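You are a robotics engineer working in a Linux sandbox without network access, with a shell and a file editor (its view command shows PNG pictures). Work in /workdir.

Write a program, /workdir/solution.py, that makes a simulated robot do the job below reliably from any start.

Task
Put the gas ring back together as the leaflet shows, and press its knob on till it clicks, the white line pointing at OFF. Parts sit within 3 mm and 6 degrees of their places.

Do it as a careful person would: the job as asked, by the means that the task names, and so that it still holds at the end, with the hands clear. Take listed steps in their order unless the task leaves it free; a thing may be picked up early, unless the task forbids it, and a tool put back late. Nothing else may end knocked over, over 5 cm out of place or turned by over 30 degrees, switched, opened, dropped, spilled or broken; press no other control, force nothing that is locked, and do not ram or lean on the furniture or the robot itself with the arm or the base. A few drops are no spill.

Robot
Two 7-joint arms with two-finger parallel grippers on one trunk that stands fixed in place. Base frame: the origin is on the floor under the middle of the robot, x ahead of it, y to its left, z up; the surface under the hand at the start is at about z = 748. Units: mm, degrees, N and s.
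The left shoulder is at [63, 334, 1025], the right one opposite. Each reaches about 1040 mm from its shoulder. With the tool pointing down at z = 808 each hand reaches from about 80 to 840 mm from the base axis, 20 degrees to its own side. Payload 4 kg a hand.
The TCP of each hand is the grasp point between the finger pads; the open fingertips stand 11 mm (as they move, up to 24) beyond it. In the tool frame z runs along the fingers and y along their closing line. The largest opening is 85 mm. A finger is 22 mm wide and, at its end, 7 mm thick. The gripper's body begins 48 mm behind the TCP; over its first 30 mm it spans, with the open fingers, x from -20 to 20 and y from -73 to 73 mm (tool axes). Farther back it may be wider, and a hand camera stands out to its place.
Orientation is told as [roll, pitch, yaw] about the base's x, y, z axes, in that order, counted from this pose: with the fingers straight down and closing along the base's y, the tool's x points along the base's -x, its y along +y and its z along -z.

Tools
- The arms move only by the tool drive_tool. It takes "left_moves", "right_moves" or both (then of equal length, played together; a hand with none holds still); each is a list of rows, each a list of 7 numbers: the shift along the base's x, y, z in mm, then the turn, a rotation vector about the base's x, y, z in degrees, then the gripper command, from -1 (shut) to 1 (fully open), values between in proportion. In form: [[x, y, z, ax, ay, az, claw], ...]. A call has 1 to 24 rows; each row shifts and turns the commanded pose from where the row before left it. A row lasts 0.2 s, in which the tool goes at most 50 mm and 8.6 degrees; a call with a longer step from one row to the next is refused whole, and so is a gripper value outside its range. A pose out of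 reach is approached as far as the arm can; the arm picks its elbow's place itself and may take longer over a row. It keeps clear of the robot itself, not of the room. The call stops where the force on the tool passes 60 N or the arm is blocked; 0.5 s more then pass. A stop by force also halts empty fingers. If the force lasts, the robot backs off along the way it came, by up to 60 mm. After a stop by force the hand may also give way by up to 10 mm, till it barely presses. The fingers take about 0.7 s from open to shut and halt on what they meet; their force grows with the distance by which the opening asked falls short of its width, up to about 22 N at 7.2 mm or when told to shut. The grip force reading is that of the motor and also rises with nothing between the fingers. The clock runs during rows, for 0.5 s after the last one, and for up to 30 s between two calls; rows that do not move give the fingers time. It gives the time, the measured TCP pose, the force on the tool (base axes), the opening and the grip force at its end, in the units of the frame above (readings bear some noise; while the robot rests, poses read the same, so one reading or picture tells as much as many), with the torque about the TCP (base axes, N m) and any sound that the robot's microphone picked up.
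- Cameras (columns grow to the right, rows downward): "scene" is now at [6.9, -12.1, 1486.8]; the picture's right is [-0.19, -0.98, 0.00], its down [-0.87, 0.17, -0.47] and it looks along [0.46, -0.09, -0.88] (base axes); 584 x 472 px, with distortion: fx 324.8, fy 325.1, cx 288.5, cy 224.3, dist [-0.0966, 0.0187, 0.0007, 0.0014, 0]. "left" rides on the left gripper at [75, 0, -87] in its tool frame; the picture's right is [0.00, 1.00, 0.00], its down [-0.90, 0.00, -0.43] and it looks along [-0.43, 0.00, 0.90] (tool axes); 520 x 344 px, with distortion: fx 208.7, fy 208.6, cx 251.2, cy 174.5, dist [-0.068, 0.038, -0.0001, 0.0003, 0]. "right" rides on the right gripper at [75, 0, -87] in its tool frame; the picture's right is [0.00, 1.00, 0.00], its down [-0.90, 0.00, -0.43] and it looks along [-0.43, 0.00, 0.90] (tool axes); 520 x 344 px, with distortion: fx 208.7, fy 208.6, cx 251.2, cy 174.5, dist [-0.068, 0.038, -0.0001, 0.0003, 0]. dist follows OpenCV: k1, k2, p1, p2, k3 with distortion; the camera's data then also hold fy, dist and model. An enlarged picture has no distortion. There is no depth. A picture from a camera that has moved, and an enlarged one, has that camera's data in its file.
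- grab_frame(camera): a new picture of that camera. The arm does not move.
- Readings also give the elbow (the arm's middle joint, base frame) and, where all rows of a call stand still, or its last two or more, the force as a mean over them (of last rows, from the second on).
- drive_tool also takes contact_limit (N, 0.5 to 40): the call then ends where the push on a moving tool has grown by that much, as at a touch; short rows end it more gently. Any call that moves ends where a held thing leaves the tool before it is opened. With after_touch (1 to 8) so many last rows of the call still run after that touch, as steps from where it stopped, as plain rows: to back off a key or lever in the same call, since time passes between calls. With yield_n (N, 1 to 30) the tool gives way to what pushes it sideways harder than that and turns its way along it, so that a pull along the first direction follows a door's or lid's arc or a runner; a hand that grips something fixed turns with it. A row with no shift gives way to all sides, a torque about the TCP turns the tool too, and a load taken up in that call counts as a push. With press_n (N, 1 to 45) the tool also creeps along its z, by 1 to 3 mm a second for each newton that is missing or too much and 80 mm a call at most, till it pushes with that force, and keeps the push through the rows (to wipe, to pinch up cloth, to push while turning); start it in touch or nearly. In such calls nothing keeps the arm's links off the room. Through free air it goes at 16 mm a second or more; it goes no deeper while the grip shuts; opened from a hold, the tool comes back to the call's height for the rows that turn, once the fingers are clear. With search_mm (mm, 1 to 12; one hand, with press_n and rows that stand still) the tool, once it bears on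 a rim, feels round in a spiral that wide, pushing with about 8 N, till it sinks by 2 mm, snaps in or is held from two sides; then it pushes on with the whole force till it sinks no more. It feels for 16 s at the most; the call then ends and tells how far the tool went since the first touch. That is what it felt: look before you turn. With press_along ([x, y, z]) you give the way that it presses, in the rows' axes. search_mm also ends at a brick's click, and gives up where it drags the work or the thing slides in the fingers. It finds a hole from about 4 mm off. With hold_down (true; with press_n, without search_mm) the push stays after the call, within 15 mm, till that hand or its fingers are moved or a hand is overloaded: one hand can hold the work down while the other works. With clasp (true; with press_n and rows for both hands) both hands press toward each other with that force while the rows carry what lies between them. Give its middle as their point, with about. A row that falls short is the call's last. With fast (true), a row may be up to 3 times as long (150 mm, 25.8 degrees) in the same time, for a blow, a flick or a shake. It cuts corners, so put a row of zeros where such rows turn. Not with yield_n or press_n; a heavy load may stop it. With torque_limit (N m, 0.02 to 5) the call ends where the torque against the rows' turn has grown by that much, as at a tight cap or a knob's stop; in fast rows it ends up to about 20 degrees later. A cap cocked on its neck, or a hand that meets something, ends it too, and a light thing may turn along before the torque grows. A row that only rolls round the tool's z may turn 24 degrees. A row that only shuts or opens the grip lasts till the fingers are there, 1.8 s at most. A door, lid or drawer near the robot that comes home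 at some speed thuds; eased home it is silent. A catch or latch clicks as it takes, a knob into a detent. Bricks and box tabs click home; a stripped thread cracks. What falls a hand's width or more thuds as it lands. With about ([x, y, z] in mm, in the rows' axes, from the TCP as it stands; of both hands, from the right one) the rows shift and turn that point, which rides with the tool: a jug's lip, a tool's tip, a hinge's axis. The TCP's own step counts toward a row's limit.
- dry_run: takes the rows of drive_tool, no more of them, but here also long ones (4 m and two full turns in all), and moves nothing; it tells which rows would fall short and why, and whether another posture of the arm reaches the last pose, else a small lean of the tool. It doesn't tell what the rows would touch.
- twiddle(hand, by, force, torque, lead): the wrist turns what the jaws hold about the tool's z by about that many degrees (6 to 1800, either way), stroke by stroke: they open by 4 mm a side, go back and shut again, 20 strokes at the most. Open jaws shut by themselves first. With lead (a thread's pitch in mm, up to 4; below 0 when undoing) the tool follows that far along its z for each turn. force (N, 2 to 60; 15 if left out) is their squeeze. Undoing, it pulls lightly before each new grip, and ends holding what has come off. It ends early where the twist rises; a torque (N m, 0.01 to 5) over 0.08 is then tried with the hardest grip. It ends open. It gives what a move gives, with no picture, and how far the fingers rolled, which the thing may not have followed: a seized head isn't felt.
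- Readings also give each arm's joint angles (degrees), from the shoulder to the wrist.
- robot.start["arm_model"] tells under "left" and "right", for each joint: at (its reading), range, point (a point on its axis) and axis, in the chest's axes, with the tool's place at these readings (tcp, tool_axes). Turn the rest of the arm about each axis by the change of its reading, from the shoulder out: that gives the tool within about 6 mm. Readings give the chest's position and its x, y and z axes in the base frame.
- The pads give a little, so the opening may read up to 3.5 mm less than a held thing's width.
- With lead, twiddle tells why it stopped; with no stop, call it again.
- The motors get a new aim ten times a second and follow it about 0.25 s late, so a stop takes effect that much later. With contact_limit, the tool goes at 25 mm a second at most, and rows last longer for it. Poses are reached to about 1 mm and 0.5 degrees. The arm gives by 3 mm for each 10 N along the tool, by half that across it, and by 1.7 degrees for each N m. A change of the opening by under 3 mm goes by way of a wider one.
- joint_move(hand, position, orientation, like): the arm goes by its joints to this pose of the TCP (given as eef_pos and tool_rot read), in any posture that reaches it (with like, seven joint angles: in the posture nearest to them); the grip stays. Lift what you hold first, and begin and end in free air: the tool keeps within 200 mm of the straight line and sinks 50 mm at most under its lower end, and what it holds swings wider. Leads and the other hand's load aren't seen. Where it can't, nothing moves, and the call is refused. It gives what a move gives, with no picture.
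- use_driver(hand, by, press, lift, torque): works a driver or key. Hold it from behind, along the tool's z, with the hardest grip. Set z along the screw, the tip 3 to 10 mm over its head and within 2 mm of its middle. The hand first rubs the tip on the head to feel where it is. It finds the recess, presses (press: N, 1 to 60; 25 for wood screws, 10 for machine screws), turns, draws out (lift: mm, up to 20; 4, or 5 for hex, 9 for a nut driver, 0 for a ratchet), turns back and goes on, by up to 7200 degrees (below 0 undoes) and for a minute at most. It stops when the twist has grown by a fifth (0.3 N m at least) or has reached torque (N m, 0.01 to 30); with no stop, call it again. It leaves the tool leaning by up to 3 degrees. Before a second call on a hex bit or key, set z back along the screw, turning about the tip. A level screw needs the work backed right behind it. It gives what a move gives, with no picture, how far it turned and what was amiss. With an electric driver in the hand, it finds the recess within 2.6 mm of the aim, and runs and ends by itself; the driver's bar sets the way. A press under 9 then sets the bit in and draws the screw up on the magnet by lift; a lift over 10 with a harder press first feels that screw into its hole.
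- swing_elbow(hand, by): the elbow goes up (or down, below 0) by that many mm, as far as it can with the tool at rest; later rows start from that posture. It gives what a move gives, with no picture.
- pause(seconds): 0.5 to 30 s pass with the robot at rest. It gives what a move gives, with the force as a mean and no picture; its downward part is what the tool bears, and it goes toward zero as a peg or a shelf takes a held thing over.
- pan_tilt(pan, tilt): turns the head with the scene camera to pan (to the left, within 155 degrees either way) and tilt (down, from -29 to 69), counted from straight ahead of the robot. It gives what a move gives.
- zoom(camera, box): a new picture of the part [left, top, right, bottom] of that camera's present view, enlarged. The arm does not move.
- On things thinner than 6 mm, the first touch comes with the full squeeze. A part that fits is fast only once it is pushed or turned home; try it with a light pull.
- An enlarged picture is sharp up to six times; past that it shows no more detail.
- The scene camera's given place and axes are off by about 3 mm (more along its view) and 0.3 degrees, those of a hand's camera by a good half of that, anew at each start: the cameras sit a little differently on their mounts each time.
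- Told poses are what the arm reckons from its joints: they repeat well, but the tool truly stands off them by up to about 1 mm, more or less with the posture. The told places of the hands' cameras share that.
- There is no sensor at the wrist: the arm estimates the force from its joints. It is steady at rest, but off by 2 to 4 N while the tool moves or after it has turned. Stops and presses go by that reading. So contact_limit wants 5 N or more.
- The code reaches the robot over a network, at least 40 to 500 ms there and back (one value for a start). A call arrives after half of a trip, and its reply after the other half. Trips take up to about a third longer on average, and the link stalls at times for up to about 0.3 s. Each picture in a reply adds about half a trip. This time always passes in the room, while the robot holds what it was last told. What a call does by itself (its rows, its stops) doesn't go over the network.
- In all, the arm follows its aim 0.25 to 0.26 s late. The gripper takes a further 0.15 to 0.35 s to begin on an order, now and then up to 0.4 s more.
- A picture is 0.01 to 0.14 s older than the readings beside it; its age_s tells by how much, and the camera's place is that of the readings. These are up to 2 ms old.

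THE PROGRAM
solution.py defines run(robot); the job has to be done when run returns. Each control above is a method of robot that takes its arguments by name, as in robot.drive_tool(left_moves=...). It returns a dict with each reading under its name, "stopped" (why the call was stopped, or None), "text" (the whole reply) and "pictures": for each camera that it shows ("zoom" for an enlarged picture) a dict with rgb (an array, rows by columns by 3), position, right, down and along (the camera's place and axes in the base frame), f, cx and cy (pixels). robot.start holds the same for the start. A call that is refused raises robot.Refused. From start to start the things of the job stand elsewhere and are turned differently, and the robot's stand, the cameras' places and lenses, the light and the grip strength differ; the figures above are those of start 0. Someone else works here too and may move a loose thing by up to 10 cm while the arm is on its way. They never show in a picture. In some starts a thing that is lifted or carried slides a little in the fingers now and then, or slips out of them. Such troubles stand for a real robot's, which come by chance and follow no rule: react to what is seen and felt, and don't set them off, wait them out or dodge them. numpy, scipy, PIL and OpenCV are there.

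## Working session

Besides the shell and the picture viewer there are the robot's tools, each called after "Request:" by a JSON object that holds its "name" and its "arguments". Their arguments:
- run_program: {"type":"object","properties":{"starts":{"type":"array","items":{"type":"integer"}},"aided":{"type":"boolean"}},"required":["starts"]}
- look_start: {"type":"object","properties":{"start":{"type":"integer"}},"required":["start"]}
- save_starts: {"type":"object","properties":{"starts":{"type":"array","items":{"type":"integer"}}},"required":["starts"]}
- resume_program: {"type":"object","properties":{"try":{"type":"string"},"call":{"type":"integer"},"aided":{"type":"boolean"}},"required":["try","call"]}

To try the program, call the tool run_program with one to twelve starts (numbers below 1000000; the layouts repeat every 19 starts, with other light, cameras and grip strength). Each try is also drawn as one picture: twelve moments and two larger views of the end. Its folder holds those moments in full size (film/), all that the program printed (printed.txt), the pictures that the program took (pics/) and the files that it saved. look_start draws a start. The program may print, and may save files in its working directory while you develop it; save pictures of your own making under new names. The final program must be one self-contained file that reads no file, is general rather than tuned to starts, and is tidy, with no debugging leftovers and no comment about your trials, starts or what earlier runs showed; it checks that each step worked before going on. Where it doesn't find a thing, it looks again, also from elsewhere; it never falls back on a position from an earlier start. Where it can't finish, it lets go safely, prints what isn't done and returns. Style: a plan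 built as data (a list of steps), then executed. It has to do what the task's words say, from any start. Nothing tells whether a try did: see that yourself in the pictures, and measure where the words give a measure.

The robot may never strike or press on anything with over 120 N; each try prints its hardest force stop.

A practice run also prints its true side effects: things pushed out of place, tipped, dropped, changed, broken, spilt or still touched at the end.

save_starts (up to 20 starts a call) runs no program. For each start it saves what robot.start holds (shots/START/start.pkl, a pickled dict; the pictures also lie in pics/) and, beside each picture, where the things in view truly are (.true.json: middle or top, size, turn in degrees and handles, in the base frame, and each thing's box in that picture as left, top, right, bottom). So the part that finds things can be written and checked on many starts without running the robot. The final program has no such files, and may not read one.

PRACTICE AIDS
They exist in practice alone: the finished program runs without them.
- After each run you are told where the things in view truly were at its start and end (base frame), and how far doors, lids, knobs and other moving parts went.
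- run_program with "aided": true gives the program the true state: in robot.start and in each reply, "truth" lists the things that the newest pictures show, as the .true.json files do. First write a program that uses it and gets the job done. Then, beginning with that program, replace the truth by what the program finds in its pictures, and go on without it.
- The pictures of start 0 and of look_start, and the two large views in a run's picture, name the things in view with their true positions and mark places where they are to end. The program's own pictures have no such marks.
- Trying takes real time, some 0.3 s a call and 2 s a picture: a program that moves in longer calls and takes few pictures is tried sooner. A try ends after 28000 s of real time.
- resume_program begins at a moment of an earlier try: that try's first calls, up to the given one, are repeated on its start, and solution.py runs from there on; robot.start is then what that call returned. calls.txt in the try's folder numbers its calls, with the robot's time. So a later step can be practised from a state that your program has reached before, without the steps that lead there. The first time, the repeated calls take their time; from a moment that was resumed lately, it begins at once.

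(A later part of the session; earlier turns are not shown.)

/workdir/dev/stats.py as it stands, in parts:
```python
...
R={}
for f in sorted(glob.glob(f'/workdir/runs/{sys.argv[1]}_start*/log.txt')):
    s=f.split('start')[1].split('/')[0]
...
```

View /tmp/m.png

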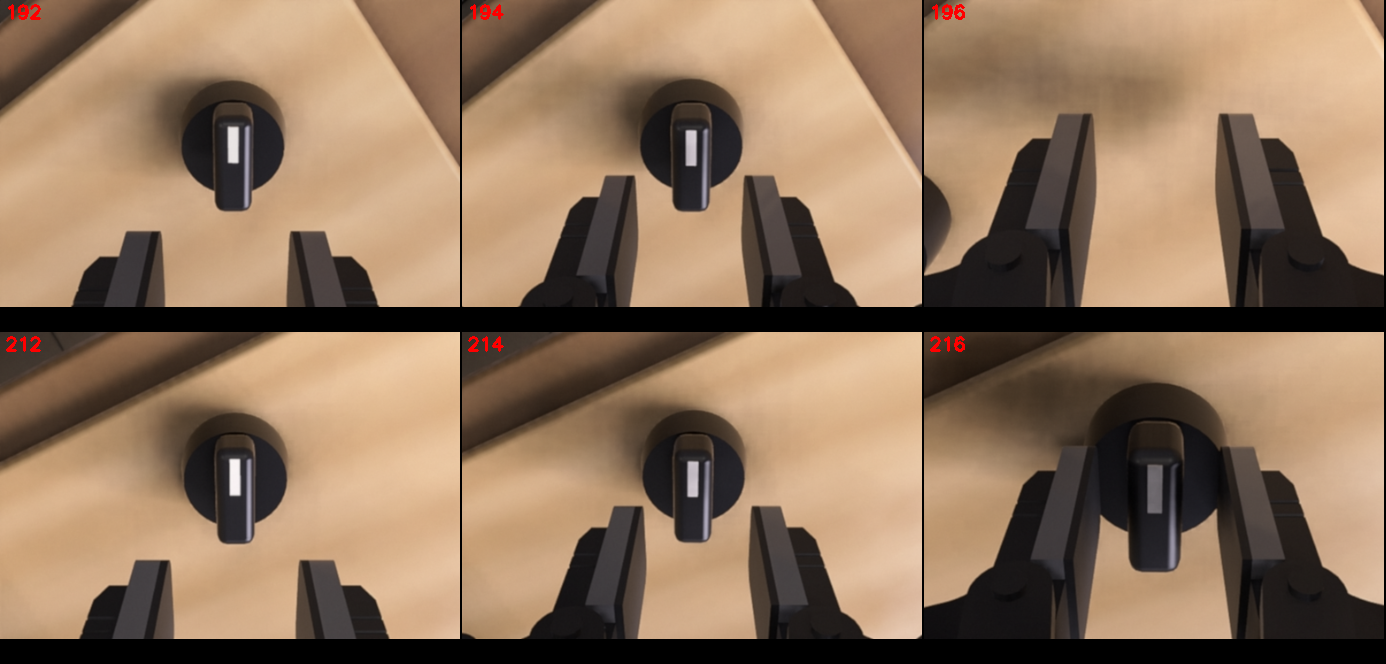

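Request:
{"name": "run_program", "arguments": {"starts": [1002,1003,1004,1005,1006,1007,1008,1009,1010,1011,1012,1013]}}

```text
start 1002: the program ran to its end; ended at 331 s after 223 calls; force stops 0; side effects: none; picture: runs/031_start1002/film.png
truly, at the start (base frame, mm): gas ring body middle [438.0, 7.0, 807.0], turned -89.0 degrees; drip dish middle [513.0, -228.0, 767.0], turned -89.0 degrees; burner head middle [406.0, -396.0, 766.0], turned 89.0 degrees; flame crown middle [286.0, -385.0, 765.0], turned 78.0 degrees; burner cap middle [440.0, 179.0, 766.0], turned 85.0 degrees; pan support middle [493.0, 353.0, 785.0], turned 103.0 degrees; coffee pot trivet middle [343.0, -202.0, 766.0], turned -89.0 degrees; gas knob middle [320.0, 269.0, 774.0], turned -102.0 degrees; beech pastry board middle [436.0, 7.0, 754.0], turned -89.0 degrees
truly, at the end (base frame, mm): gas ring body middle [438.0, 7.0, 807.0], turned -89.0 degrees; drip dish middle [464.0, 8.0, 828.0], turned -59.0 degrees; burner head middle [465.0, -1.0, 840.0], turned -90.0 degrees; flame crown middle [464.0, 8.0, 853.0], turned -115.0 degrees; burner cap middle [465.0, 8.0, 862.0], turned 100.0 degrees; pan support middle [465.0, 7.0, 852.0], turned 91.0 degrees; coffee pot trivet middle [465.0, 7.0, 881.0], turned -89.0 degrees; gas knob middle [318.0, 5.0, 837.0], turned -89.0 degrees
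The gas ring is put together.

start 1003: the program ran to its end; ended at 292 s after 253 calls; force stops 0; side effects: none; picture: runs/031_start1003/film.png
truly, at the start (base frame, mm): gas ring body middle [447.0, -98.0, 807.0], turned -91.0 degrees; drip dish middle [516.0, -334.0, 767.0], turned -91.0 degrees; burner head middle [437.0, -494.0, 767.0], turned 91.0 degrees; flame crown middle [283.0, -474.0, 766.0], turned 161.0 degrees; burner cap middle [325.0, 301.0, 761.0], turned -57.0 degrees; pan support middle [501.0, 161.0, 791.0], turned -91.0 degrees; coffee pot trivet middle [336.0, -366.0, 766.0], turned 101.0 degrees; gas knob middle [265.0, 193.0, 768.0], turned -159.0 degrees; beech pastry board middle [445.0, -98.0, 754.0], turned -91.0 degrees; gas ring leaflet middle [757.0, -99.0, 881.0], turned -90.0 degrees
truly, at the end (base frame, mm): gas ring body middle [447.0, -98.0, 807.0], turned -91.0 degrees; drip dish middle [474.0, -98.0, 828.0], turned -63.0 degrees; burner head middle [473.0, -106.0, 840.0], turned -91.0 degrees; flame crown middle [474.0, -97.0, 853.0], turned -123.0 degrees; burner cap middle [475.0, -98.0, 862.0], turned -164.0 degrees; pan support middle [474.0, -98.0, 852.0], turned -91.0 degrees; coffee pot trivet middle [474.0, -99.0, 881.0], turned 179.0 degrees; gas knob middle [327.0, -96.0, 837.0], turned -90.0 degrees; linen box middle [525.0, 852.0, 770.0], turned -90.0 degrees
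The gas ring is put together.

start 1004: the program ran to its end; ended at 285 s after 229 calls; force stops 0; side effects: none; picture: runs/031_start1004/film.png
truly, at the start (base frame, mm): gas ring body middle [548.0, 11.0, 807.0], turned -92.0 degrees; drip dish middle [619.0, -243.0, 767.0], turned -148.0 degrees; burner head middle [534.0, -406.0, 759.0], turned -66.0 degrees; flame crown middle [440.0, -374.0, 766.0], turned -119.0 degrees; burner cap middle [415.0, 203.0, 766.0], turned -172.0 degrees; pan support middle [576.0, 379.0, 785.0], turned 106.0 degrees; coffee pot trivet middle [414.0, -215.0, 766.0], turned -129.0 degrees; gas knob middle [408.0, 389.0, 774.0], turned -34.0 degrees; beech pastry board middle [546.0, 11.0, 754.0], turned -92.0 degrees
truly, at the end (base frame, mm): gas ring body middle [548.0, 11.0, 807.0], turned -92.0 degrees; drip dish middle [575.0, 10.0, 828.0], turned -137.0 degrees; burner head middle [575.0, 2.0, 840.0], turned -92.0 degrees; flame crown middle [575.0, 10.0, 853.0], turned -14.0 degrees; burner cap middle [575.0, 10.0, 862.0], turned -174.0 degrees; pan support middle [575.0, 10.0, 852.0], turned 88.0 degrees; coffee pot trivet middle [575.0, 10.0, 881.0], turned -92.0 degrees; gas knob middle [428.0, 15.0, 837.0], turned -92.0 degrees
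The gas ring is put together.

start 1005: the program ran to its end; ended at 326 s after 287 calls; force stops 0; side effects: none; picture: runs/031_start1005/film.png
truly, at the start (base frame, mm): gas ring body middle [554.0, 66.0, 807.0], turned -89.0 degrees; drip dish middle [631.0, -168.0, 767.0], turned -89.0 degrees; burner head middle [585.0, -319.0, 770.0], turned 108.0 degrees; flame crown middle [505.0, -346.0, 756.0], turned -4.0 degrees; burner cap middle [421.0, 269.0, 766.0], turned 104.0 degrees; pan support middle [600.0, 326.0, 791.0], turned -89.0 degrees; coffee pot trivet middle [462.0, -209.0, 766.0], turned 114.0 degrees; gas knob middle [382.0, 350.0, 774.0], turned -81.0 degrees; beech pastry board middle [552.0, 66.0, 754.0], turned -89.0 degrees
truly, at the end (base frame, mm): gas ring body middle [554.0, 66.0, 807.0], turned -89.0 degrees; drip dish middle [582.0, 66.0, 828.0], turned -58.0 degrees; burner head middle [581.0, 58.0, 840.0], turned -89.0 degrees; flame crown middle [581.0, 67.0, 853.0], turned 138.0 degrees; burner cap middle [582.0, 66.0, 862.0], turned 60.0 degrees; pan support middle [581.0, 65.0, 852.0], turned -89.0 degrees; coffee pot trivet middle [582.0, 66.0, 881.0], turned 91.0 degrees; gas knob middle [434.0, 64.0, 837.0], turned -89.0 degrees
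burner head: it slipped out of the fingers
pan support: it slipped out of the fingers
The gas ring is put together.

start 1006: the program ran to its end; ended at 282 s after 270 calls; force stops 0; side effects: none; picture: runs/031_start1006/film.png
truly, at the start (base frame, mm): gas ring body middle [540.0, 92.0, 807.0], turned -89.0 degrees; drip dish middle [617.0, -142.0, 767.0], turned -89.0 degrees; burner head middle [523.0, -302.0, 768.0], turned -110.0 degrees; flame crown middle [374.0, -280.0, 766.0], turned -88.0 degrees; burner cap middle [392.0, 277.0, 766.0], turned 127.0 degrees; pan support middle [575.0, 354.0, 791.0], turned -171.0 degrees; coffee pot trivet middle [461.0, -105.0, 766.0], turned 86.0 degrees; gas knob middle [387.0, 363.0, 774.0], turned -21.0 degrees; beech pastry board middle [538.0, 92.0, 754.0], turned -89.0 degrees
truly, at the end (base frame, mm): gas ring body middle [540.0, 92.0, 807.0], turned -89.0 degrees; drip dish middle [568.0, 92.0, 828.0], turned -59.0 degrees; burner head middle [568.0, 85.0, 840.0], turned -88.0 degrees; flame crown middle [568.0, 93.0, 853.0], turned -58.0 degrees; burner cap middle [568.0, 93.0, 862.0], turned 113.0 degrees; pan support middle [568.0, 92.0, 852.0], turned -179.0 degrees; coffee pot trivet middle [568.0, 92.0, 881.0], turned 1.0 degrees; gas knob middle [420.0, 90.0, 837.0], turned -89.0 degrees
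pan support: it slipped out of the fingers
The gas ring is put together.

start 1007: the program ran to its end; ended at 341 s after 234 calls; force stops 0; side effects: none; picture: runs/031_start1007/film.png
truly, at the start (base frame, mm): gas ring body middle [399.0, -120.0, 807.0], turned -88.0 degrees; drip dish middle [534.0, -428.0, 767.0], turned -176.0 degrees; burner head middle [385.0, -508.0, 768.0], turned -19.0 degrees; flame crown middle [237.0, -493.0, 766.0], turned -134.0 degrees; burner cap middle [224.0, 102.0, 765.0], turned -104.0 degrees; pan support middle [409.0, 231.0, 791.0], turned -30.0 degrees; coffee pot trivet middle [308.0, -330.0, 766.0], turned -88.0 degrees; gas knob middle [228.0, 189.0, 774.0], turned -139.0 degrees; beech pastry board middle [397.0, -120.0, 754.0], turned -88.0 degrees; gas ring leaflet middle [707.0, -104.0, 881.0], turned -93.0 degrees
truly, at the end (base frame, mm): gas ring body middle [399.0, -120.0, 807.0], turned -88.0 degrees; drip dish middle [426.0, -119.0, 828.0], turned -131.0 degrees; burner head middle [427.0, -127.0, 840.0], turned -89.0 degrees; flame crown middle [427.0, -119.0, 853.0], turned 16.0 degrees; burner cap middle [426.0, -120.0, 862.0], turned -133.0 degrees; pan support middle [426.0, -119.0, 852.0], turned -89.0 degrees; coffee pot trivet middle [426.0, -119.0, 881.0], turned 1.0 degrees; gas knob middle [279.0, -123.0, 837.0], turned -88.0 degrees; linen box middle [475.0, 852.0, 770.0], turned -90.0 degrees
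The gas ring is put together.

start 1008: the program ran to its end; ended at 349 s after 275 calls; force stops 0; side effects: none; picture: runs/031_start1008/film.png
truly, at the start (base frame, mm): gas ring body middle [501.0, -101.0, 807.0], turned -91.0 degrees; drip dish middle [570.0, -337.0, 767.0], turned -91.0 degrees; burner head middle [495.0, -473.0, 771.0], turned -85.0 degrees; flame crown middle [342.0, -425.0, 768.0], turned 45.0 degrees; burner cap middle [392.0, 81.0, 765.0], turned 65.0 degrees; pan support middle [555.0, 158.0, 791.0], turned -91.0 degrees; coffee pot trivet middle [401.0, -308.0, 766.0], turned -91.0 degrees; gas knob middle [377.0, 184.0, 774.0], turned 45.0 degrees; gas ring leaflet middle [806.0, -10.0, 881.0], turned -88.0 degrees; beech pastry board middle [499.0, -101.0, 754.0], turned -91.0 degrees
truly, at the end (base frame, mm): gas ring body middle [501.0, -101.0, 807.0], turned -91.0 degrees; drip dish middle [527.0, -101.0, 828.0], turned -63.0 degrees; burner head middle [527.0, -110.0, 840.0], turned -91.0 degrees; flame crown middle [527.0, -102.0, 853.0], turned -50.0 degrees; burner cap middle [527.0, -102.0, 862.0], turned 33.0 degrees; pan support middle [528.0, -101.0, 852.0], turned -91.0 degrees; coffee pot trivet middle [528.0, -102.0, 881.0], turned -1.0 degrees; gas knob middle [381.0, -100.0, 837.0], turned -91.0 degrees; linen box middle [575.0, 852.0, 770.0], turned -90.0 degrees
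burner head: it slipped out of the fingers
burner cap: it slipped out of the fingers
The gas ring is put together.

start 1009: the program ran to its end; ended at 356 s after 283 calls; force stops 0; side effects: none; picture: runs/031_start1009/film.png
truly, at the start (base frame, mm): gas ring body middle [496.0, 59.0, 807.0], turned -89.0 degrees; drip dish middle [573.0, -175.0, 767.0], turned -89.0 degrees; burner head middle [453.0, -328.0, 769.0], turned -177.0 degrees; flame crown middle [365.0, -299.0, 768.0], turned 8.0 degrees; burner cap middle [334.0, 416.0, 766.0], turned -180.0 degrees; pan support middle [546.0, 357.0, 791.0], turned 170.0 degrees; coffee pot trivet middle [402.0, -150.0, 766.0], turned -89.0 degrees; gas knob middle [381.0, 338.0, 774.0], turned 117.0 degrees; beech pastry board middle [494.0, 59.0, 754.0], turned -89.0 degrees
truly, at the end (base frame, mm): gas ring body middle [496.0, 59.0, 807.0], turned -89.0 degrees; drip dish middle [523.0, 59.0, 828.0], turned -41.0 degrees; burner head middle [523.0, 51.0, 840.0], turned -89.0 degrees; flame crown middle [523.0, 59.0, 853.0], turned 99.0 degrees; burner cap middle [524.0, 60.0, 862.0], turned 106.0 degrees; pan support middle [523.0, 60.0, 852.0], turned -179.0 degrees; coffee pot trivet middle [524.0, 61.0, 881.0], turned -89.0 degrees; gas knob middle [376.0, 57.0, 837.0], turned -89.0 degrees
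drip dish: it slipped out of the fingers
The gas ring is put together.

start 1010: the program ran to its end; ended at 335 s after 283 calls; force stops 0; side effects: none; picture: runs/031_start1010/film.png
truly, at the start (base frame, mm): gas ring body middle [531.0, 72.0, 807.0], turned -91.0 degrees; drip dish middle [602.0, -164.0, 767.0], turned -91.0 degrees; burner head middle [496.0, -340.0, 759.0], turned 130.0 degrees; flame crown middle [361.0, -283.0, 768.0], turned -162.0 degrees; burner cap middle [419.0, 250.0, 765.0], turned 25.0 degrees; pan support middle [584.0, 331.0, 791.0], turned -91.0 degrees; coffee pot trivet middle [432.0, -135.0, 766.0], turned -91.0 degrees; gas knob middle [413.0, 397.0, 774.0], turned -14.0 degrees; beech pastry board middle [529.0, 72.0, 754.0], turned -91.0 degrees; gas ring leaflet middle [871.0, 97.0, 881.0], turned -82.0 degrees
truly, at the end (base frame, mm): gas ring body middle [531.0, 72.0, 807.0], turned -91.0 degrees; drip dish middle [559.0, 71.0, 828.0], turned -60.0 degrees; burner head middle [559.0, 64.0, 840.0], turned -91.0 degrees; burner cap middle [559.0, 72.0, 862.0], turned 40.0 degrees; pan support middle [558.0, 71.0, 852.0], turned -91.0 degrees; coffee pot trivet middle [559.0, 72.0, 881.0], turned -1.0 degrees; gas knob middle [411.0, 73.0, 837.0], turned -91.0 degrees
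drip dish: it is not where it was
pan support: it slipped out of the fingers
The gas ring is put together.

start 1011: the program ran to its end; ended at 477 s after 293 calls; force stops 0; side effects: none; picture: runs/031_start1011/film.png
truly, at the start (base frame, mm): gas ring body middle [518.0, -41.0, 807.0], turned 87.0 degrees; drip dish middle [621.0, -387.0, 767.0], turned 76.0 degrees; burner head middle [426.0, -374.0, 771.0], turned 101.0 degrees; flame crown middle [406.0, -479.0, 756.0], turned -105.0 degrees; burner cap middle [434.0, 174.0, 766.0], turned 83.0 degrees; pan support middle [614.0, 297.0, 785.0], turned -99.0 degrees; coffee pot trivet middle [444.0, -263.0, 766.0], turned -91.0 degrees; gas knob middle [434.0, 317.0, 774.0], turned -70.0 degrees; beech pastry board middle [542.0, -57.0, 754.0], turned -91.0 degrees
truly, at the end (base frame, mm): gas ring body middle [518.0, -41.0, 807.0], turned 87.0 degrees; drip dish middle [491.0, -39.0, 828.0], turned 117.0 degrees; burner head middle [491.0, -31.0, 840.0], turned 87.0 degrees; flame crown middle [490.0, -40.0, 853.0], turned 26.0 degrees; burner cap middle [491.0, -39.0, 862.0], turned 50.0 degrees; pan support middle [491.0, -39.0, 852.0], turned -93.0 degrees; coffee pot trivet middle [491.0, -39.0, 881.0], turned -93.0 degrees; gas knob middle [638.0, -48.0, 837.0], turned 87.0 degrees
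drip dish: it slipped out of the fingers
pan support: it slipped out of the fingers
knob: it is not where it was
The gas ring is put together.

start 1012: the program ran to its end; ended at 276 s after 228 calls; force stops 0; side effects: none; picture: runs/031_start1012/film.png
truly, at the start (base frame, mm): gas ring body middle [481.0, 122.0, 807.0], turned -90.0 degrees; drip dish middle [572.0, -133.0, 767.0], turned -16.0 degrees; burner head middle [394.0, -192.0, 771.0], turned -94.0 degrees; flame crown middle [346.0, -286.0, 756.0], turned 121.0 degrees; burner cap middle [361.0, 353.0, 766.0], turned -81.0 degrees; pan support middle [532.0, 382.0, 791.0], turned -90.0 degrees; coffee pot trivet middle [384.0, -86.0, 766.0], turned -90.0 degrees; gas knob middle [359.0, 450.0, 774.0], turned 54.0 degrees; beech pastry board middle [479.0, 122.0, 754.0], turned -90.0 degrees; gas ring leaflet middle [826.0, 144.0, 881.0], turned -101.0 degrees
truly, at the end (base frame, mm): gas ring body middle [481.0, 122.0, 807.0], turned -90.0 degrees; drip dish middle [509.0, 122.0, 828.0], turned 12.0 degrees; burner head middle [509.0, 114.0, 840.0], turned -90.0 degrees; burner cap middle [508.0, 121.0, 862.0], turned -112.0 degrees; pan support middle [508.0, 122.0, 852.0], turned -90.0 degrees; coffee pot trivet middle [509.0, 122.0, 881.0], turned 0.0 degrees; gas knob middle [361.0, 123.0, 837.0], turned -90.0 degrees
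The gas ring is put together.

start 1013: the program ran to its end; ended at 278 s after 234 calls; force stops 0; side effects: none; picture: runs/031_start1013/film.png
truly, at the start (base frame, mm): gas ring body middle [479.0, 137.0, 807.0], turned -90.0 degrees; drip dish middle [552.0, -98.0, 767.0], turned -90.0 degrees; burner head middle [450.0, -281.0, 759.0], turned 157.0 degrees; flame crown middle [347.0, -267.0, 763.0], turned 111.0 degrees; burner cap middle [322.0, 311.0, 766.0], turned 163.0 degrees; pan support middle [552.0, 471.0, 785.0], turned -173.0 degrees; coffee pot trivet middle [382.0, -71.0, 766.0], turned -90.0 degrees; gas knob middle [382.0, 508.0, 774.0], turned -72.0 degrees; beech pastry board middle [477.0, 137.0, 754.0], turned -90.0 degrees
truly, at the end (base frame, mm): gas ring body middle [479.0, 137.0, 807.0], turned -90.0 degrees; drip dish middle [506.0, 136.0, 828.0], turned -76.0 degrees; burner head middle [506.0, 128.0, 840.0], turned -90.0 degrees; burner cap middle [506.0, 136.0, 862.0], turned -122.0 degrees; pan support middle [506.0, 137.0, 852.0], turned 180.0 degrees; coffee pot trivet middle [506.0, 136.0, 881.0], turned 0.0 degrees; gas knob middle [359.0, 137.0, 837.0], turned -90.0 degrees
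The gas ring is put together.
```

```bash
cd /workdir && cmp solution.py runs/031_start1002/solution.py && cmp solution.py dev/final_030.py && echo "file unchanged" && cat > dev/ends.py <<'E'
import glob,sys,cv2,numpy as np
ims=[]
for r in sorted(glob.glob(f'/workdir/runs/{sys.argv[1]}_start*'),key=lambda r:int(r.split('start')[1])):
    fs=sorted(glob.glob(f'{r}/pics/*zoom*.png'))
    im=cv2.imread(fs[-8]); k=min(350/im.shape[1],290/im.shape[0]); im=cv2.resize(im,None,fx=k,fy=k); im=np.pad(im,((0,292-im.shape[0]),(0,352-im.shape[1]),(0,0))); cv2.putText(im,r.split('start')[1],(5,18),0,.6,(0,0,255),2); ims.append(im)
while len(ims)%4: ims.append(np.zeros_like(ims[0]))
cv2.imwrite(f'/tmp/ends_{sys.argv[1]}.png',np.vstack([np.hstack(ims[i:i+4]) for i in range(0,len(ims),4)]))
E
python dev/ends.py 031; python -c "print(sorted(set(range(19))-{s%19 for s in [*range(90,102),*range(1002,1014)]}), [s%19 for s in range(102,109)])"
```

```text
file unchanged
[7, 8, 9, 10, 11, 12, 13] [7, 8, 9, 10, 11, 12, 13]
```

View /tmp/ends_031.png

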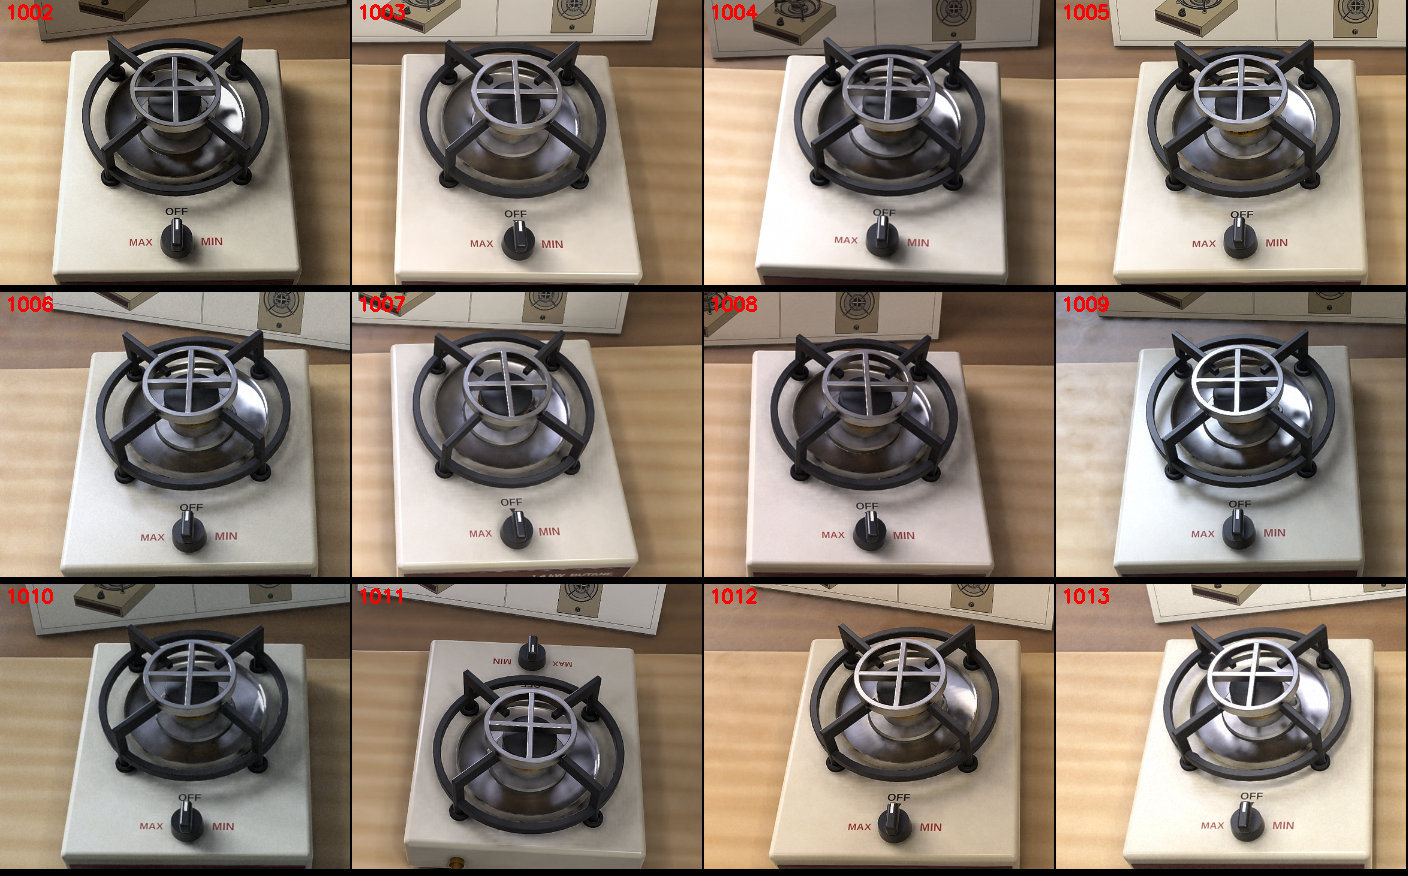

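Request:
{"name": "run_program", "arguments": {"starts": [102,103,104,105,106,107,108,121,122,123,124,125]}}

```text
start 102: the program ran to its end; ended at 285 s after 243 calls; force stops 0; side effects: none; picture: runs/032_start102/film.png
truly, at the start (base frame, mm): gas ring body middle [604.0, 1.0, 807.0], turned -90.0 degrees; drip dish middle [676.0, -234.0, 767.0], turned -90.0 degrees; burner head middle [562.0, -426.0, 759.0], turned -123.0 degrees; flame crown middle [437.0, -390.0, 764.0], turned -171.0 degrees; burner cap middle [474.0, 243.0, 766.0], turned 43.0 degrees; pan support middle [654.0, 261.0, 791.0], turned -90.0 degrees; coffee pot trivet middle [506.0, -207.0, 766.0], turned -90.0 degrees; gas knob middle [484.0, 400.0, 767.0], turned -179.0 degrees; beech pastry board middle [602.0, 1.0, 754.0], turned -90.0 degrees
truly, at the end (base frame, mm): gas ring body middle [604.0, 1.0, 807.0], turned -90.0 degrees; drip dish middle [631.0, 0.0, 828.0], turned -77.0 degrees; burner head middle [630.0, -7.0, 840.0], turned -90.0 degrees; flame crown middle [631.0, 1.0, 853.0], turned -65.0 degrees; burner cap middle [631.0, 1.0, 862.0], turned 28.0 degrees; pan support middle [631.0, 0.0, 852.0], turned -90.0 degrees; coffee pot trivet middle [632.0, 1.0, 881.0], turned -89.0 degrees; gas knob middle [484.0, 1.0, 837.0], turned -90.0 degrees
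The gas ring is put together.

start 103: the program ran to its end; ended at 279 s after 244 calls; force stops 0; side effects: none; picture: runs/032_start103/film.png
truly, at the start (base frame, mm): gas ring body middle [606.0, 41.0, 807.0], turned -90.0 degrees; drip dish middle [677.0, -194.0, 767.0], turned -90.0 degrees; burner head middle [490.0, -273.0, 771.0], turned 57.0 degrees; flame crown middle [510.0, -377.0, 756.0], turned -42.0 degrees; burner cap middle [449.0, 287.0, 766.0], turned -8.0 degrees; pan support middle [657.0, 301.0, 791.0], turned -90.0 degrees; coffee pot trivet middle [508.0, -166.0, 766.0], turned -90.0 degrees; gas knob middle [424.0, 355.0, 769.0], turned -98.0 degrees; beech pastry board middle [604.0, 41.0, 754.0], turned -90.0 degrees
truly, at the end (base frame, mm): gas ring body middle [606.0, 41.0, 807.0], turned -90.0 degrees; drip dish middle [632.0, 41.0, 828.0], turned -80.0 degrees; burner head middle [632.0, 33.0, 840.0], turned -91.0 degrees; flame crown middle [633.0, 41.0, 853.0], turned 63.0 degrees; burner cap middle [634.0, 40.0, 862.0], turned -37.0 degrees; pan support middle [632.0, 41.0, 852.0], turned -90.0 degrees; coffee pot trivet middle [632.0, 42.0, 881.0], turned 0.0 degrees; gas knob middle [486.0, 42.0, 837.0], turned -90.0 degrees
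The gas ring is put together.

start 104: the program ran to its end; ended at 418 s after 300 calls; force stops 0; side effects: none; picture: runs/032_start104/film.png
truly, at the start (base frame, mm): gas ring body middle [590.0, 56.0, 807.0], turned -89.0 degrees; drip dish middle [669.0, -177.0, 767.0], turned -89.0 degrees; burner head middle [472.0, -255.0, 771.0], turned 90.0 degrees; flame crown middle [426.0, -150.0, 768.0], turned 133.0 degrees; burner cap middle [432.0, 270.0, 766.0], turned 176.0 degrees; pan support middle [619.0, 408.0, 791.0], turned -31.0 degrees; coffee pot trivet middle [520.0, -363.0, 761.0], turned 90.0 degrees; gas knob middle [438.0, 357.0, 774.0], turned 69.0 degrees; beech pastry board middle [588.0, 56.0, 754.0], turned -89.0 degrees
truly, at the end (base frame, mm): gas ring body middle [590.0, 56.0, 807.0], turned -89.0 degrees; drip dish middle [617.0, 56.0, 828.0], turned -73.0 degrees; burner head middle [618.0, 48.0, 840.0], turned -88.0 degrees; flame crown middle [617.0, 57.0, 853.0], turned 167.0 degrees; burner cap middle [617.0, 57.0, 862.0], turned 147.0 degrees; pan support middle [618.0, 56.0, 852.0], turned 1.0 degrees; coffee pot trivet middle [617.0, 56.0, 881.0], turned 92.0 degrees; gas knob middle [470.0, 53.0, 837.0], turned -89.0 degrees
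flame crown: it is not where it was
The gas ring is put together.

start 105: the program ran to its end; ended at 355 s after 286 calls; force stops 0; side effects: none; picture: runs/032_start105/film.png
truly, at the start (base frame, mm): gas ring body middle [503.0, 6.0, 807.0], turned -91.0 degrees; drip dish middle [573.0, -230.0, 767.0], turned -91.0 degrees; burner head middle [524.0, -380.0, 771.0], turned -62.0 degrees; flame crown middle [341.0, -396.0, 763.0], turned -4.0 degrees; burner cap middle [402.0, 243.0, 766.0], turned 25.0 degrees; pan support middle [557.0, 265.0, 791.0], turned -91.0 degrees; coffee pot trivet middle [381.0, -210.0, 766.0], turned -174.0 degrees; gas knob middle [354.0, 375.0, 774.0], turned 41.0 degrees; beech pastry board middle [501.0, 6.0, 754.0], turned -91.0 degrees
truly, at the end (base frame, mm): gas ring body middle [503.0, 6.0, 807.0], turned -91.0 degrees; drip dish middle [530.0, 6.0, 828.0], turned -63.0 degrees; burner head middle [529.0, -3.0, 840.0], turned -91.0 degrees; flame crown middle [530.0, 6.0, 853.0], turned 159.0 degrees; burner cap middle [530.0, 6.0, 862.0], turned -6.0 degrees; pan support middle [530.0, 6.0, 852.0], turned -91.0 degrees; coffee pot trivet middle [529.0, 5.0, 881.0], turned -91.0 degrees; gas knob middle [383.0, 7.0, 837.0], turned -91.0 degrees
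flame crown: it is not between the fingers as it should be
trivet: it slipped out of the fingers
The gas ring is put together.

start 106: the program ran to its end; ended at 362 s after 311 calls; force stops 0; side effects: none; picture: runs/032_start106/film.png
truly, at the start (base frame, mm): gas ring body middle [498.0, 3.0, 807.0], turned -92.0 degrees; drip dish middle [564.0, -234.0, 767.0], turned -92.0 degrees; burner head middle [329.0, -410.0, 759.0], turned -27.0 degrees; flame crown middle [402.0, -304.0, 768.0], turned -155.0 degrees; burner cap middle [360.0, 298.0, 765.0], turned -6.0 degrees; pan support middle [555.0, 262.0, 791.0], turned -92.0 degrees; coffee pot trivet middle [372.0, -186.0, 766.0], turned -10.0 degrees; gas knob middle [373.0, 381.0, 774.0], turned -122.0 degrees; beech pastry board middle [496.0, 3.0, 754.0], turned -92.0 degrees
truly, at the end (base frame, mm): gas ring body middle [498.0, 3.0, 807.0], turned -92.0 degrees; drip dish middle [524.0, 2.0, 828.0], turned -64.0 degrees; burner head middle [525.0, -6.0, 840.0], turned -92.0 degrees; flame crown middle [525.0, 2.0, 853.0], turned -97.0 degrees; burner cap middle [525.0, 2.0, 862.0], turned -36.0 degrees; pan support middle [525.0, 2.0, 852.0], turned -92.0 degrees; coffee pot trivet middle [525.0, 3.0, 881.0], turned 88.0 degrees; gas knob middle [378.0, 7.0, 837.0], turned -92.0 degrees
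burner head: it slipped out of the fingers
burner head: it slipped out of the fingers
The gas ring is put together.

start 107: the program ran to its end; ended at 307 s after 254 calls; force stops 0; side effects: none; picture: runs/032_start107/film.png
truly, at the start (base frame, mm): gas ring body middle [383.0, 72.0, 807.0], turned -90.0 degrees; drip dish middle [496.0, -257.0, 767.0], turned 12.0 degrees; burner head middle [323.0, -345.0, 759.0], turned 131.0 degrees; flame crown middle [225.0, -312.0, 766.0], turned -75.0 degrees; burner cap middle [247.0, 245.0, 766.0], turned 87.0 degrees; pan support middle [444.0, 360.0, 791.0], turned -92.0 degrees; coffee pot trivet middle [239.0, -142.0, 766.0], turned -51.0 degrees; gas knob middle [255.0, 410.0, 774.0], turned 123.0 degrees; gas ring leaflet middle [681.0, 144.0, 881.0], turned -91.0 degrees; beech pastry board middle [381.0, 72.0, 754.0], turned -90.0 degrees
truly, at the end (base frame, mm): gas ring body middle [383.0, 72.0, 807.0], turned -90.0 degrees; drip dish middle [410.0, 72.0, 828.0], turned 42.0 degrees; burner head middle [411.0, 63.0, 840.0], turned -90.0 degrees; flame crown middle [411.0, 71.0, 853.0], turned 148.0 degrees; burner cap middle [411.0, 71.0, 862.0], turned 56.0 degrees; pan support middle [410.0, 72.0, 852.0], turned -90.0 degrees; coffee pot trivet middle [411.0, 72.0, 881.0], turned -91.0 degrees; gas knob middle [263.0, 72.0, 837.0], turned -90.0 degrees
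burner head: it is not between the fingers as it should be
The gas ring is put together.

start 108: the program ran to its end; ended at 383 s after 240 calls; force stops 0; side effects: none; picture: runs/032_start108/film.png
truly, at the start (base frame, mm): gas ring body middle [509.0, 131.0, 807.0], turned -94.0 degrees; drip dish middle [615.0, -95.0, 767.0], turned -90.0 degrees; burner head middle [519.0, -288.0, 759.0], turned -78.0 degrees; flame crown middle [426.0, -198.0, 768.0], turned 86.0 degrees; burner cap middle [397.0, 358.0, 765.0], turned 102.0 degrees; pan support middle [590.0, 446.0, 791.0], turned 107.0 degrees; coffee pot trivet middle [445.0, -68.0, 766.0], turned -90.0 degrees; gas knob middle [374.0, 456.0, 774.0], turned -160.0 degrees; beech pastry board middle [540.0, 140.0, 754.0], turned -90.0 degrees
truly, at the end (base frame, mm): gas ring body middle [509.0, 131.0, 807.0], turned -94.0 degrees; drip dish middle [537.0, 130.0, 828.0], turned -64.0 degrees; burner head middle [535.0, 122.0, 840.0], turned -94.0 degrees; flame crown middle [536.0, 131.0, 853.0], turned 98.0 degrees; burner cap middle [537.0, 131.0, 862.0], turned 53.0 degrees; pan support middle [536.0, 130.0, 852.0], turned 86.0 degrees; coffee pot trivet middle [536.0, 130.0, 881.0], turned -3.0 degrees; gas knob middle [389.0, 139.0, 837.0], turned -94.0 degrees
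The gas ring is put together.

start 121: the program ran to its end; ended at 279 s after 259 calls; force stops 0; side effects: none; picture: runs/032_start121/film.png
truly, at the start (base frame, mm): gas ring body middle [604.0, 1.0, 807.0], turned -90.0 degrees; drip dish middle [676.0, -234.0, 767.0], turned -90.0 degrees; burner head middle [562.0, -426.0, 759.0], turned -123.0 degrees; flame crown middle [437.0, -390.0, 764.0], turned -171.0 degrees; burner cap middle [474.0, 243.0, 766.0], turned 43.0 degrees; pan support middle [654.0, 261.0, 791.0], turned -90.0 degrees; coffee pot trivet middle [506.0, -207.0, 766.0], turned -90.0 degrees; gas knob middle [484.0, 400.0, 767.0], turned -179.0 degrees; beech pastry board middle [602.0, 1.0, 754.0], turned -90.0 degrees
truly, at the end (base frame, mm): gas ring body middle [604.0, 1.0, 807.0], turned -90.0 degrees; drip dish middle [632.0, 1.0, 828.0], turned -74.0 degrees; burner head middle [631.0, -8.0, 840.0], turned -90.0 degrees; flame crown middle [631.0, 0.0, 853.0], turned -64.0 degrees; burner cap middle [631.0, 1.0, 862.0], turned 28.0 degrees; pan support middle [631.0, 1.0, 852.0], turned -90.0 degrees; coffee pot trivet middle [630.0, 1.0, 881.0], turned -90.0 degrees; gas knob middle [484.0, 1.0, 837.0], turned -90.0 degrees
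The gas ring is put together.

start 122: the program ran to its end; ended at 272 s after 235 calls; force stops 0; side effects: none; picture: runs/032_start122/film.png
truly, at the start (base frame, mm): gas ring body middle [606.0, 41.0, 807.0], turned -90.0 degrees; drip dish middle [678.0, -194.0, 767.0], turned -90.0 degrees; burner head middle [490.0, -273.0, 771.0], turned 57.0 degrees; flame crown middle [510.0, -377.0, 756.0], turned -42.0 degrees; burner cap middle [449.0, 287.0, 766.0], turned -8.0 degrees; pan support middle [657.0, 301.0, 791.0], turned -90.0 degrees; coffee pot trivet middle [508.0, -166.0, 766.0], turned -90.0 degrees; gas knob middle [424.0, 356.0, 769.0], turned -98.0 degrees; beech pastry board middle [604.0, 41.0, 754.0], turned -90.0 degrees
truly, at the end (base frame, mm): gas ring body middle [606.0, 41.0, 807.0], turned -90.0 degrees; drip dish middle [633.0, 42.0, 828.0], turned -76.0 degrees; burner head middle [632.0, 33.0, 840.0], turned -90.0 degrees; flame crown middle [633.0, 42.0, 853.0], turned 63.0 degrees; burner cap middle [633.0, 41.0, 862.0], turned -38.0 degrees; pan support middle [632.0, 41.0, 852.0], turned -90.0 degrees; coffee pot trivet middle [632.0, 42.0, 881.0], turned 0.0 degrees; gas knob middle [486.0, 42.0, 837.0], turned -90.0 degrees
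The gas ring is put together.

start 123: the program ran to its end; ended at 322 s after 244 calls; force stops 0; side effects: none; picture: runs/032_start123/film.png
truly, at the start (base frame, mm): gas ring body middle [590.0, 56.0, 807.0], turned -89.0 degrees; drip dish middle [669.0, -177.0, 767.0], turned -89.0 degrees; burner head middle [472.0, -255.0, 771.0], turned 90.0 degrees; flame crown middle [426.0, -150.0, 768.0], turned 133.0 degrees; burner cap middle [432.0, 270.0, 766.0], turned 176.0 degrees; pan support middle [619.0, 408.0, 791.0], turned -31.0 degrees; coffee pot trivet middle [520.0, -363.0, 761.0], turned 90.0 degrees; gas knob middle [438.0, 357.0, 774.0], turned 69.0 degrees; beech pastry board middle [588.0, 56.0, 754.0], turned -89.0 degrees
truly, at the end (base frame, mm): gas ring body middle [590.0, 56.0, 807.0], turned -89.0 degrees; drip dish middle [616.0, 57.0, 828.0], turned -72.0 degrees; burner head middle [617.0, 49.0, 840.0], turned -88.0 degrees; flame crown middle [617.0, 57.0, 853.0], turned 150.0 degrees; burner cap middle [617.0, 57.0, 862.0], turned 148.0 degrees; pan support middle [617.0, 56.0, 852.0], turned 2.0 degrees; coffee pot trivet middle [617.0, 57.0, 881.0], turned 91.0 degrees; gas knob middle [470.0, 53.0, 837.0], turned -88.0 degrees
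The gas ring is put together.

start 124: the program ran to its end; ended at 286 s after 237 calls; force stops 0; side effects: none; picture: runs/032_start124/film.png
truly, at the start (base frame, mm): gas ring body middle [503.0, 6.0, 807.0], turned -91.0 degrees; drip dish middle [573.0, -230.0, 767.0], turned -91.0 degrees; burner head middle [524.0, -380.0, 771.0], turned -62.0 degrees; flame crown middle [341.0, -396.0, 763.0], turned -4.0 degrees; burner cap middle [402.0, 243.0, 766.0], turned 25.0 degrees; pan support middle [557.0, 265.0, 791.0], turned -91.0 degrees; coffee pot trivet middle [381.0, -210.0, 766.0], turned -174.0 degrees; gas knob middle [354.0, 375.0, 774.0], turned 41.0 degrees; beech pastry board middle [501.0, 6.0, 754.0], turned -91.0 degrees
truly, at the end (base frame, mm): gas ring body middle [503.0, 6.0, 807.0], turned -91.0 degrees; drip dish middle [531.0, 5.0, 828.0], turned -63.0 degrees; burner head middle [530.0, -3.0, 840.0], turned -91.0 degrees; burner cap middle [530.0, 7.0, 862.0], turned -5.0 degrees; pan support middle [530.0, 6.0, 852.0], turned -91.0 degrees; coffee pot trivet middle [530.0, 6.0, 881.0], turned -91.0 degrees; gas knob middle [383.0, 7.0, 837.0], turned -91.0 degrees
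The gas ring is put together.

start 125: the program ran to its end; ended at 295 s after 276 calls; force stops 0; side effects: none; picture: runs/032_start125/film.png
truly, at the start (base frame, mm): gas ring body middle [498.0, 3.0, 807.0], turned -92.0 degrees; drip dish middle [564.0, -234.0, 767.0], turned -92.0 degrees; burner head middle [329.0, -411.0, 759.0], turned -27.0 degrees; flame crown middle [402.0, -304.0, 768.0], turned -155.0 degrees; burner cap middle [361.0, 297.0, 765.0], turned -7.0 degrees; pan support middle [556.0, 261.0, 791.0], turned -92.0 degrees; coffee pot trivet middle [372.0, -186.0, 766.0], turned -10.0 degrees; gas knob middle [373.0, 381.0, 774.0], turned -122.0 degrees; beech pastry board middle [496.0, 3.0, 754.0], turned -92.0 degrees
truly, at the end (base frame, mm): gas ring body middle [498.0, 3.0, 807.0], turned -92.0 degrees; drip dish middle [525.0, 2.0, 828.0], turned -65.0 degrees; burner head middle [525.0, -5.0, 840.0], turned -91.0 degrees; flame crown middle [524.0, 3.0, 853.0], turned -112.0 degrees; burner cap middle [525.0, 3.0, 862.0], turned -53.0 degrees; pan support middle [525.0, 3.0, 852.0], turned -91.0 degrees; coffee pot trivet middle [524.0, 2.0, 881.0], turned 88.0 degrees; gas knob middle [378.0, 7.0, 837.0], turned -92.0 degrees
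knob: it is not where it was
The gas ring is put together.
```

```bash
cd /workdir && cat > dev/check2.py <<'E'
import numpy as np
n=np.nan
R={1002:(438,7,-89, 464,8, 465,-1,-90, 464,8, 465,8, 465,7,91, 465,7,-89, 318,5,-89),
1003:(447,-98,-91, 474,-98, 473,-106,-91, 474,-97, 475,-98, 474,-98,-91, 474,-99,179, 327,-96,-90),
1004:(548,11,-92, 575,10, 575,2,-92, 575,10, 575,10, 575,10,88, 575,10,-92, 428,15,-92),
1005:(554,66,-89, 582,66, 581,58,-89, 581,67, 582,66, 581,65,-89, 582,66,91, 434,64,-89),
1006:(540,92,-89, 568,92, 568,85,-88, 568,93, 568,93, 568,92,-179, 568,92,1, 420,90,-89),
1007:(399,-120,-88, 426,-119, 427,-127,-89, 427,-119, 426,-120, 426,-119,-89, 426,-119,1, 279,-123,-88),
1008:(501,-101,-91, 527,-101, 527,-110,-91, 527,-102, 527,-102, 528,-101,-91, 528,-102,-1, 381,-100,-91),
1009:(496,59,-89, 523,59, 523,51,-89, 523,59, 524,60, 523,60,-179, 524,61,-89, 376,57,-89),
1010:(531,72,-91, 559,71, 559,64,-91, n,n, 559,72, 558,71,-91, 559,72,-1, 411,73,-91),
1011:(518,-41,87, 491,-39, 491,-31,87, 490,-40, 491,-39, 491,-39,-93, 491,-39,-93, 638,-48,87),
1012:(481,122,-90, 509,122, 509,114,-90, n,n, 508,121, 508,122,-90, 509,122,0, 361,123,-90),
1013:(479,137,-90, 506,136, 506,128,-90, n,n, 506,136, 506,137,180, 506,136,0, 359,137,-90),
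102:(604,1,-90, 631,0, 630,-7,-90, 631,1, 631,1, 631,0,-90, 632,1,-89, 484,1,-90),
103:(606,41,-90, 632,41, 632,33,-91, 633,41, 634,40, 632,41,-90, 632,42,0, 486,42,-90),
104:(590,56,-89, 617,56, 618,48,-88, 617,57, 617,57, 618,56,1, 617,56,92, 470,53,-89),
105:(503,6,-91, 530,6, 529,-3,-91, 530,6, 530,6, 530,6,-91, 529,5,-91, 383,7,-91),
106:(498,3,-92, 524,2, 525,-6,-92, 525,2, 525,2, 525,2,-92, 525,3,88, 378,7,-92),
107:(383,72,-90, 410,72, 411,63,-90, 411,71, 411,71, 410,72,-90, 411,72,-91, 263,72,-90),
108:(509,131,-94, 537,130, 535,122,-94, 536,131, 537,131, 536,130,86, 536,130,-3, 389,139,-94),
121:(604,1,-90, 632,1, 631,-8,-90, 631,0, 631,1, 631,1,-90, 630,1,-90, 484,1,-90),
122:(606,41,-90, 633,42, 632,33,-90, 633,42, 633,41, 632,41,-90, 632,42,0, 486,42,-90),
123:(590,56,-89, 616,57, 617,49,-88, 617,57, 617,57, 617,56,2, 617,57,91, 470,53,-88),
124:(503,6,-91, 531,5, 530,-3,-91, n,n, 530,7, 530,6,-91, 530,6,-91, 383,7,-91),
125:(498,3,-92, 525,2, 525,-5,-91, 524,3, 525,3, 525,3,-91, 524,2,88, 378,7,-92)}
w=lambda a,p:abs((a+p/2)%p-p/2); D=[];A=[]
for s,r in R.items():
    a=np.radians(r[2]+90); ex=np.array([np.cos(a),np.sin(a)]); ey=np.array([-ex[1],ex[0]]); hub=r[:2]+27*ex
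    d=lambda i,p:np.linalg.norm(r[i:i+2]-p)
    D.append([d(3,hub),d(5,hub-8.3*ey),d(8,hub),d(10,hub),d(12,hub),d(15,hub),d(18,hub-147.2*ex)]); A.append([w(r[7]-r[2],360),w(r[14]-r[2],90),w(r[17]-r[2],90),w(r[20]-r[2],360)])
print('worst mm',np.round(np.nanmax(D,0),1),'worst deg',np.max(A,0))
E
python dev/check2.py; cat runs/03[012]_*/printed.txt | sed 's/^[a-z ]*: //' | sort | uniq -c; echo "tries with slips: $(grep -l slipped runs/03[012]_*/printed.txt | wc -l)"; cmp solution.py runs/032_start125/solution.py && echo same; python dev/ends.py 032
```

```text
worst mm [1.4 1.4 1.9 2.2 1.5 1.8 1.2] worst deg [1. 1. 1. 1.]
     36 The gas ring is put together.
      3 it is not between the fingers as it should be
      6 it is not where it was
     18 it slipped out of the fingers
tries with slips: 12
same
```

View /tmp/ends_032.png

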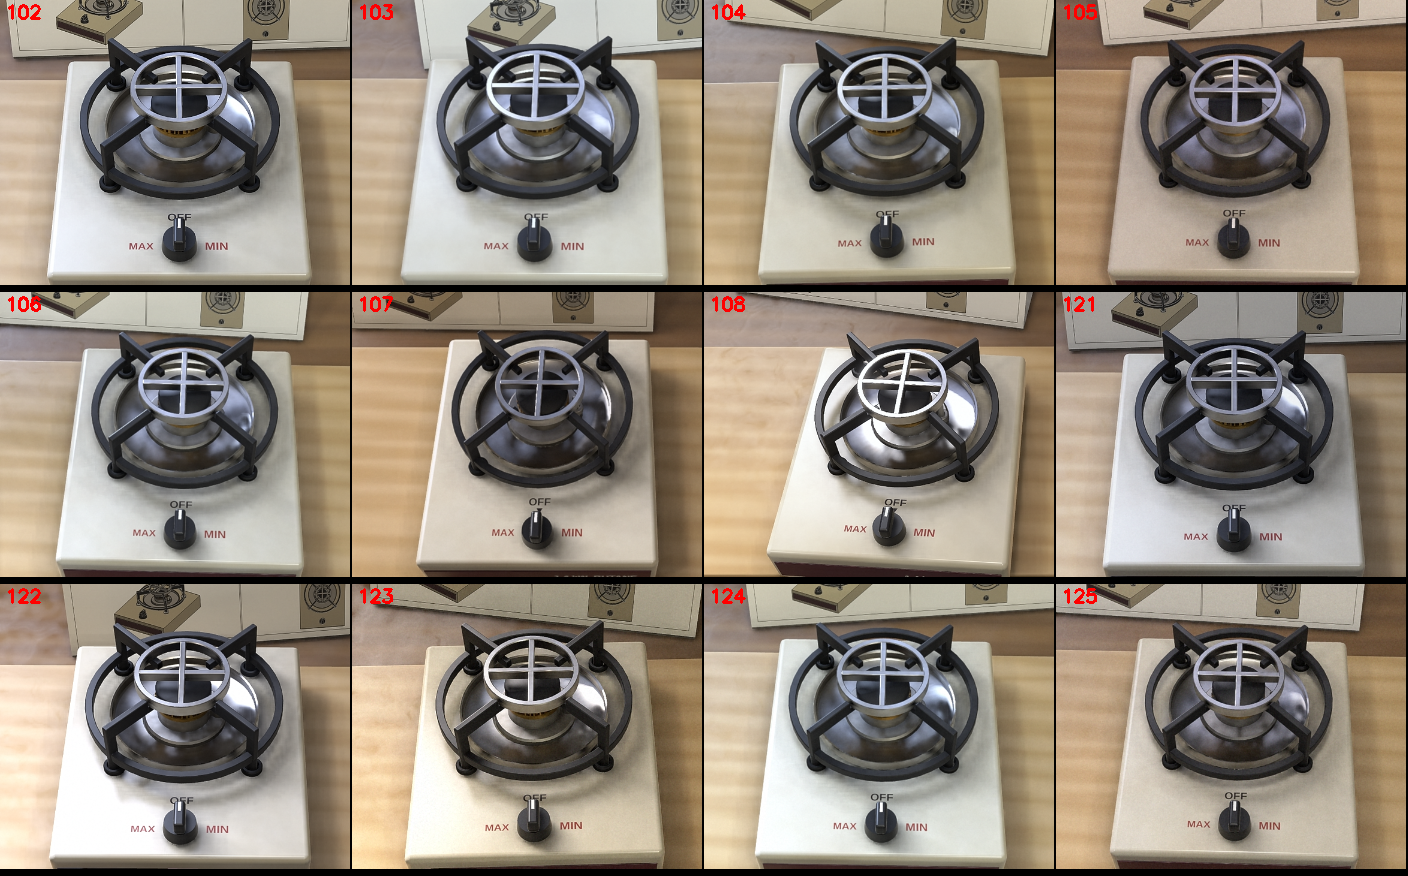

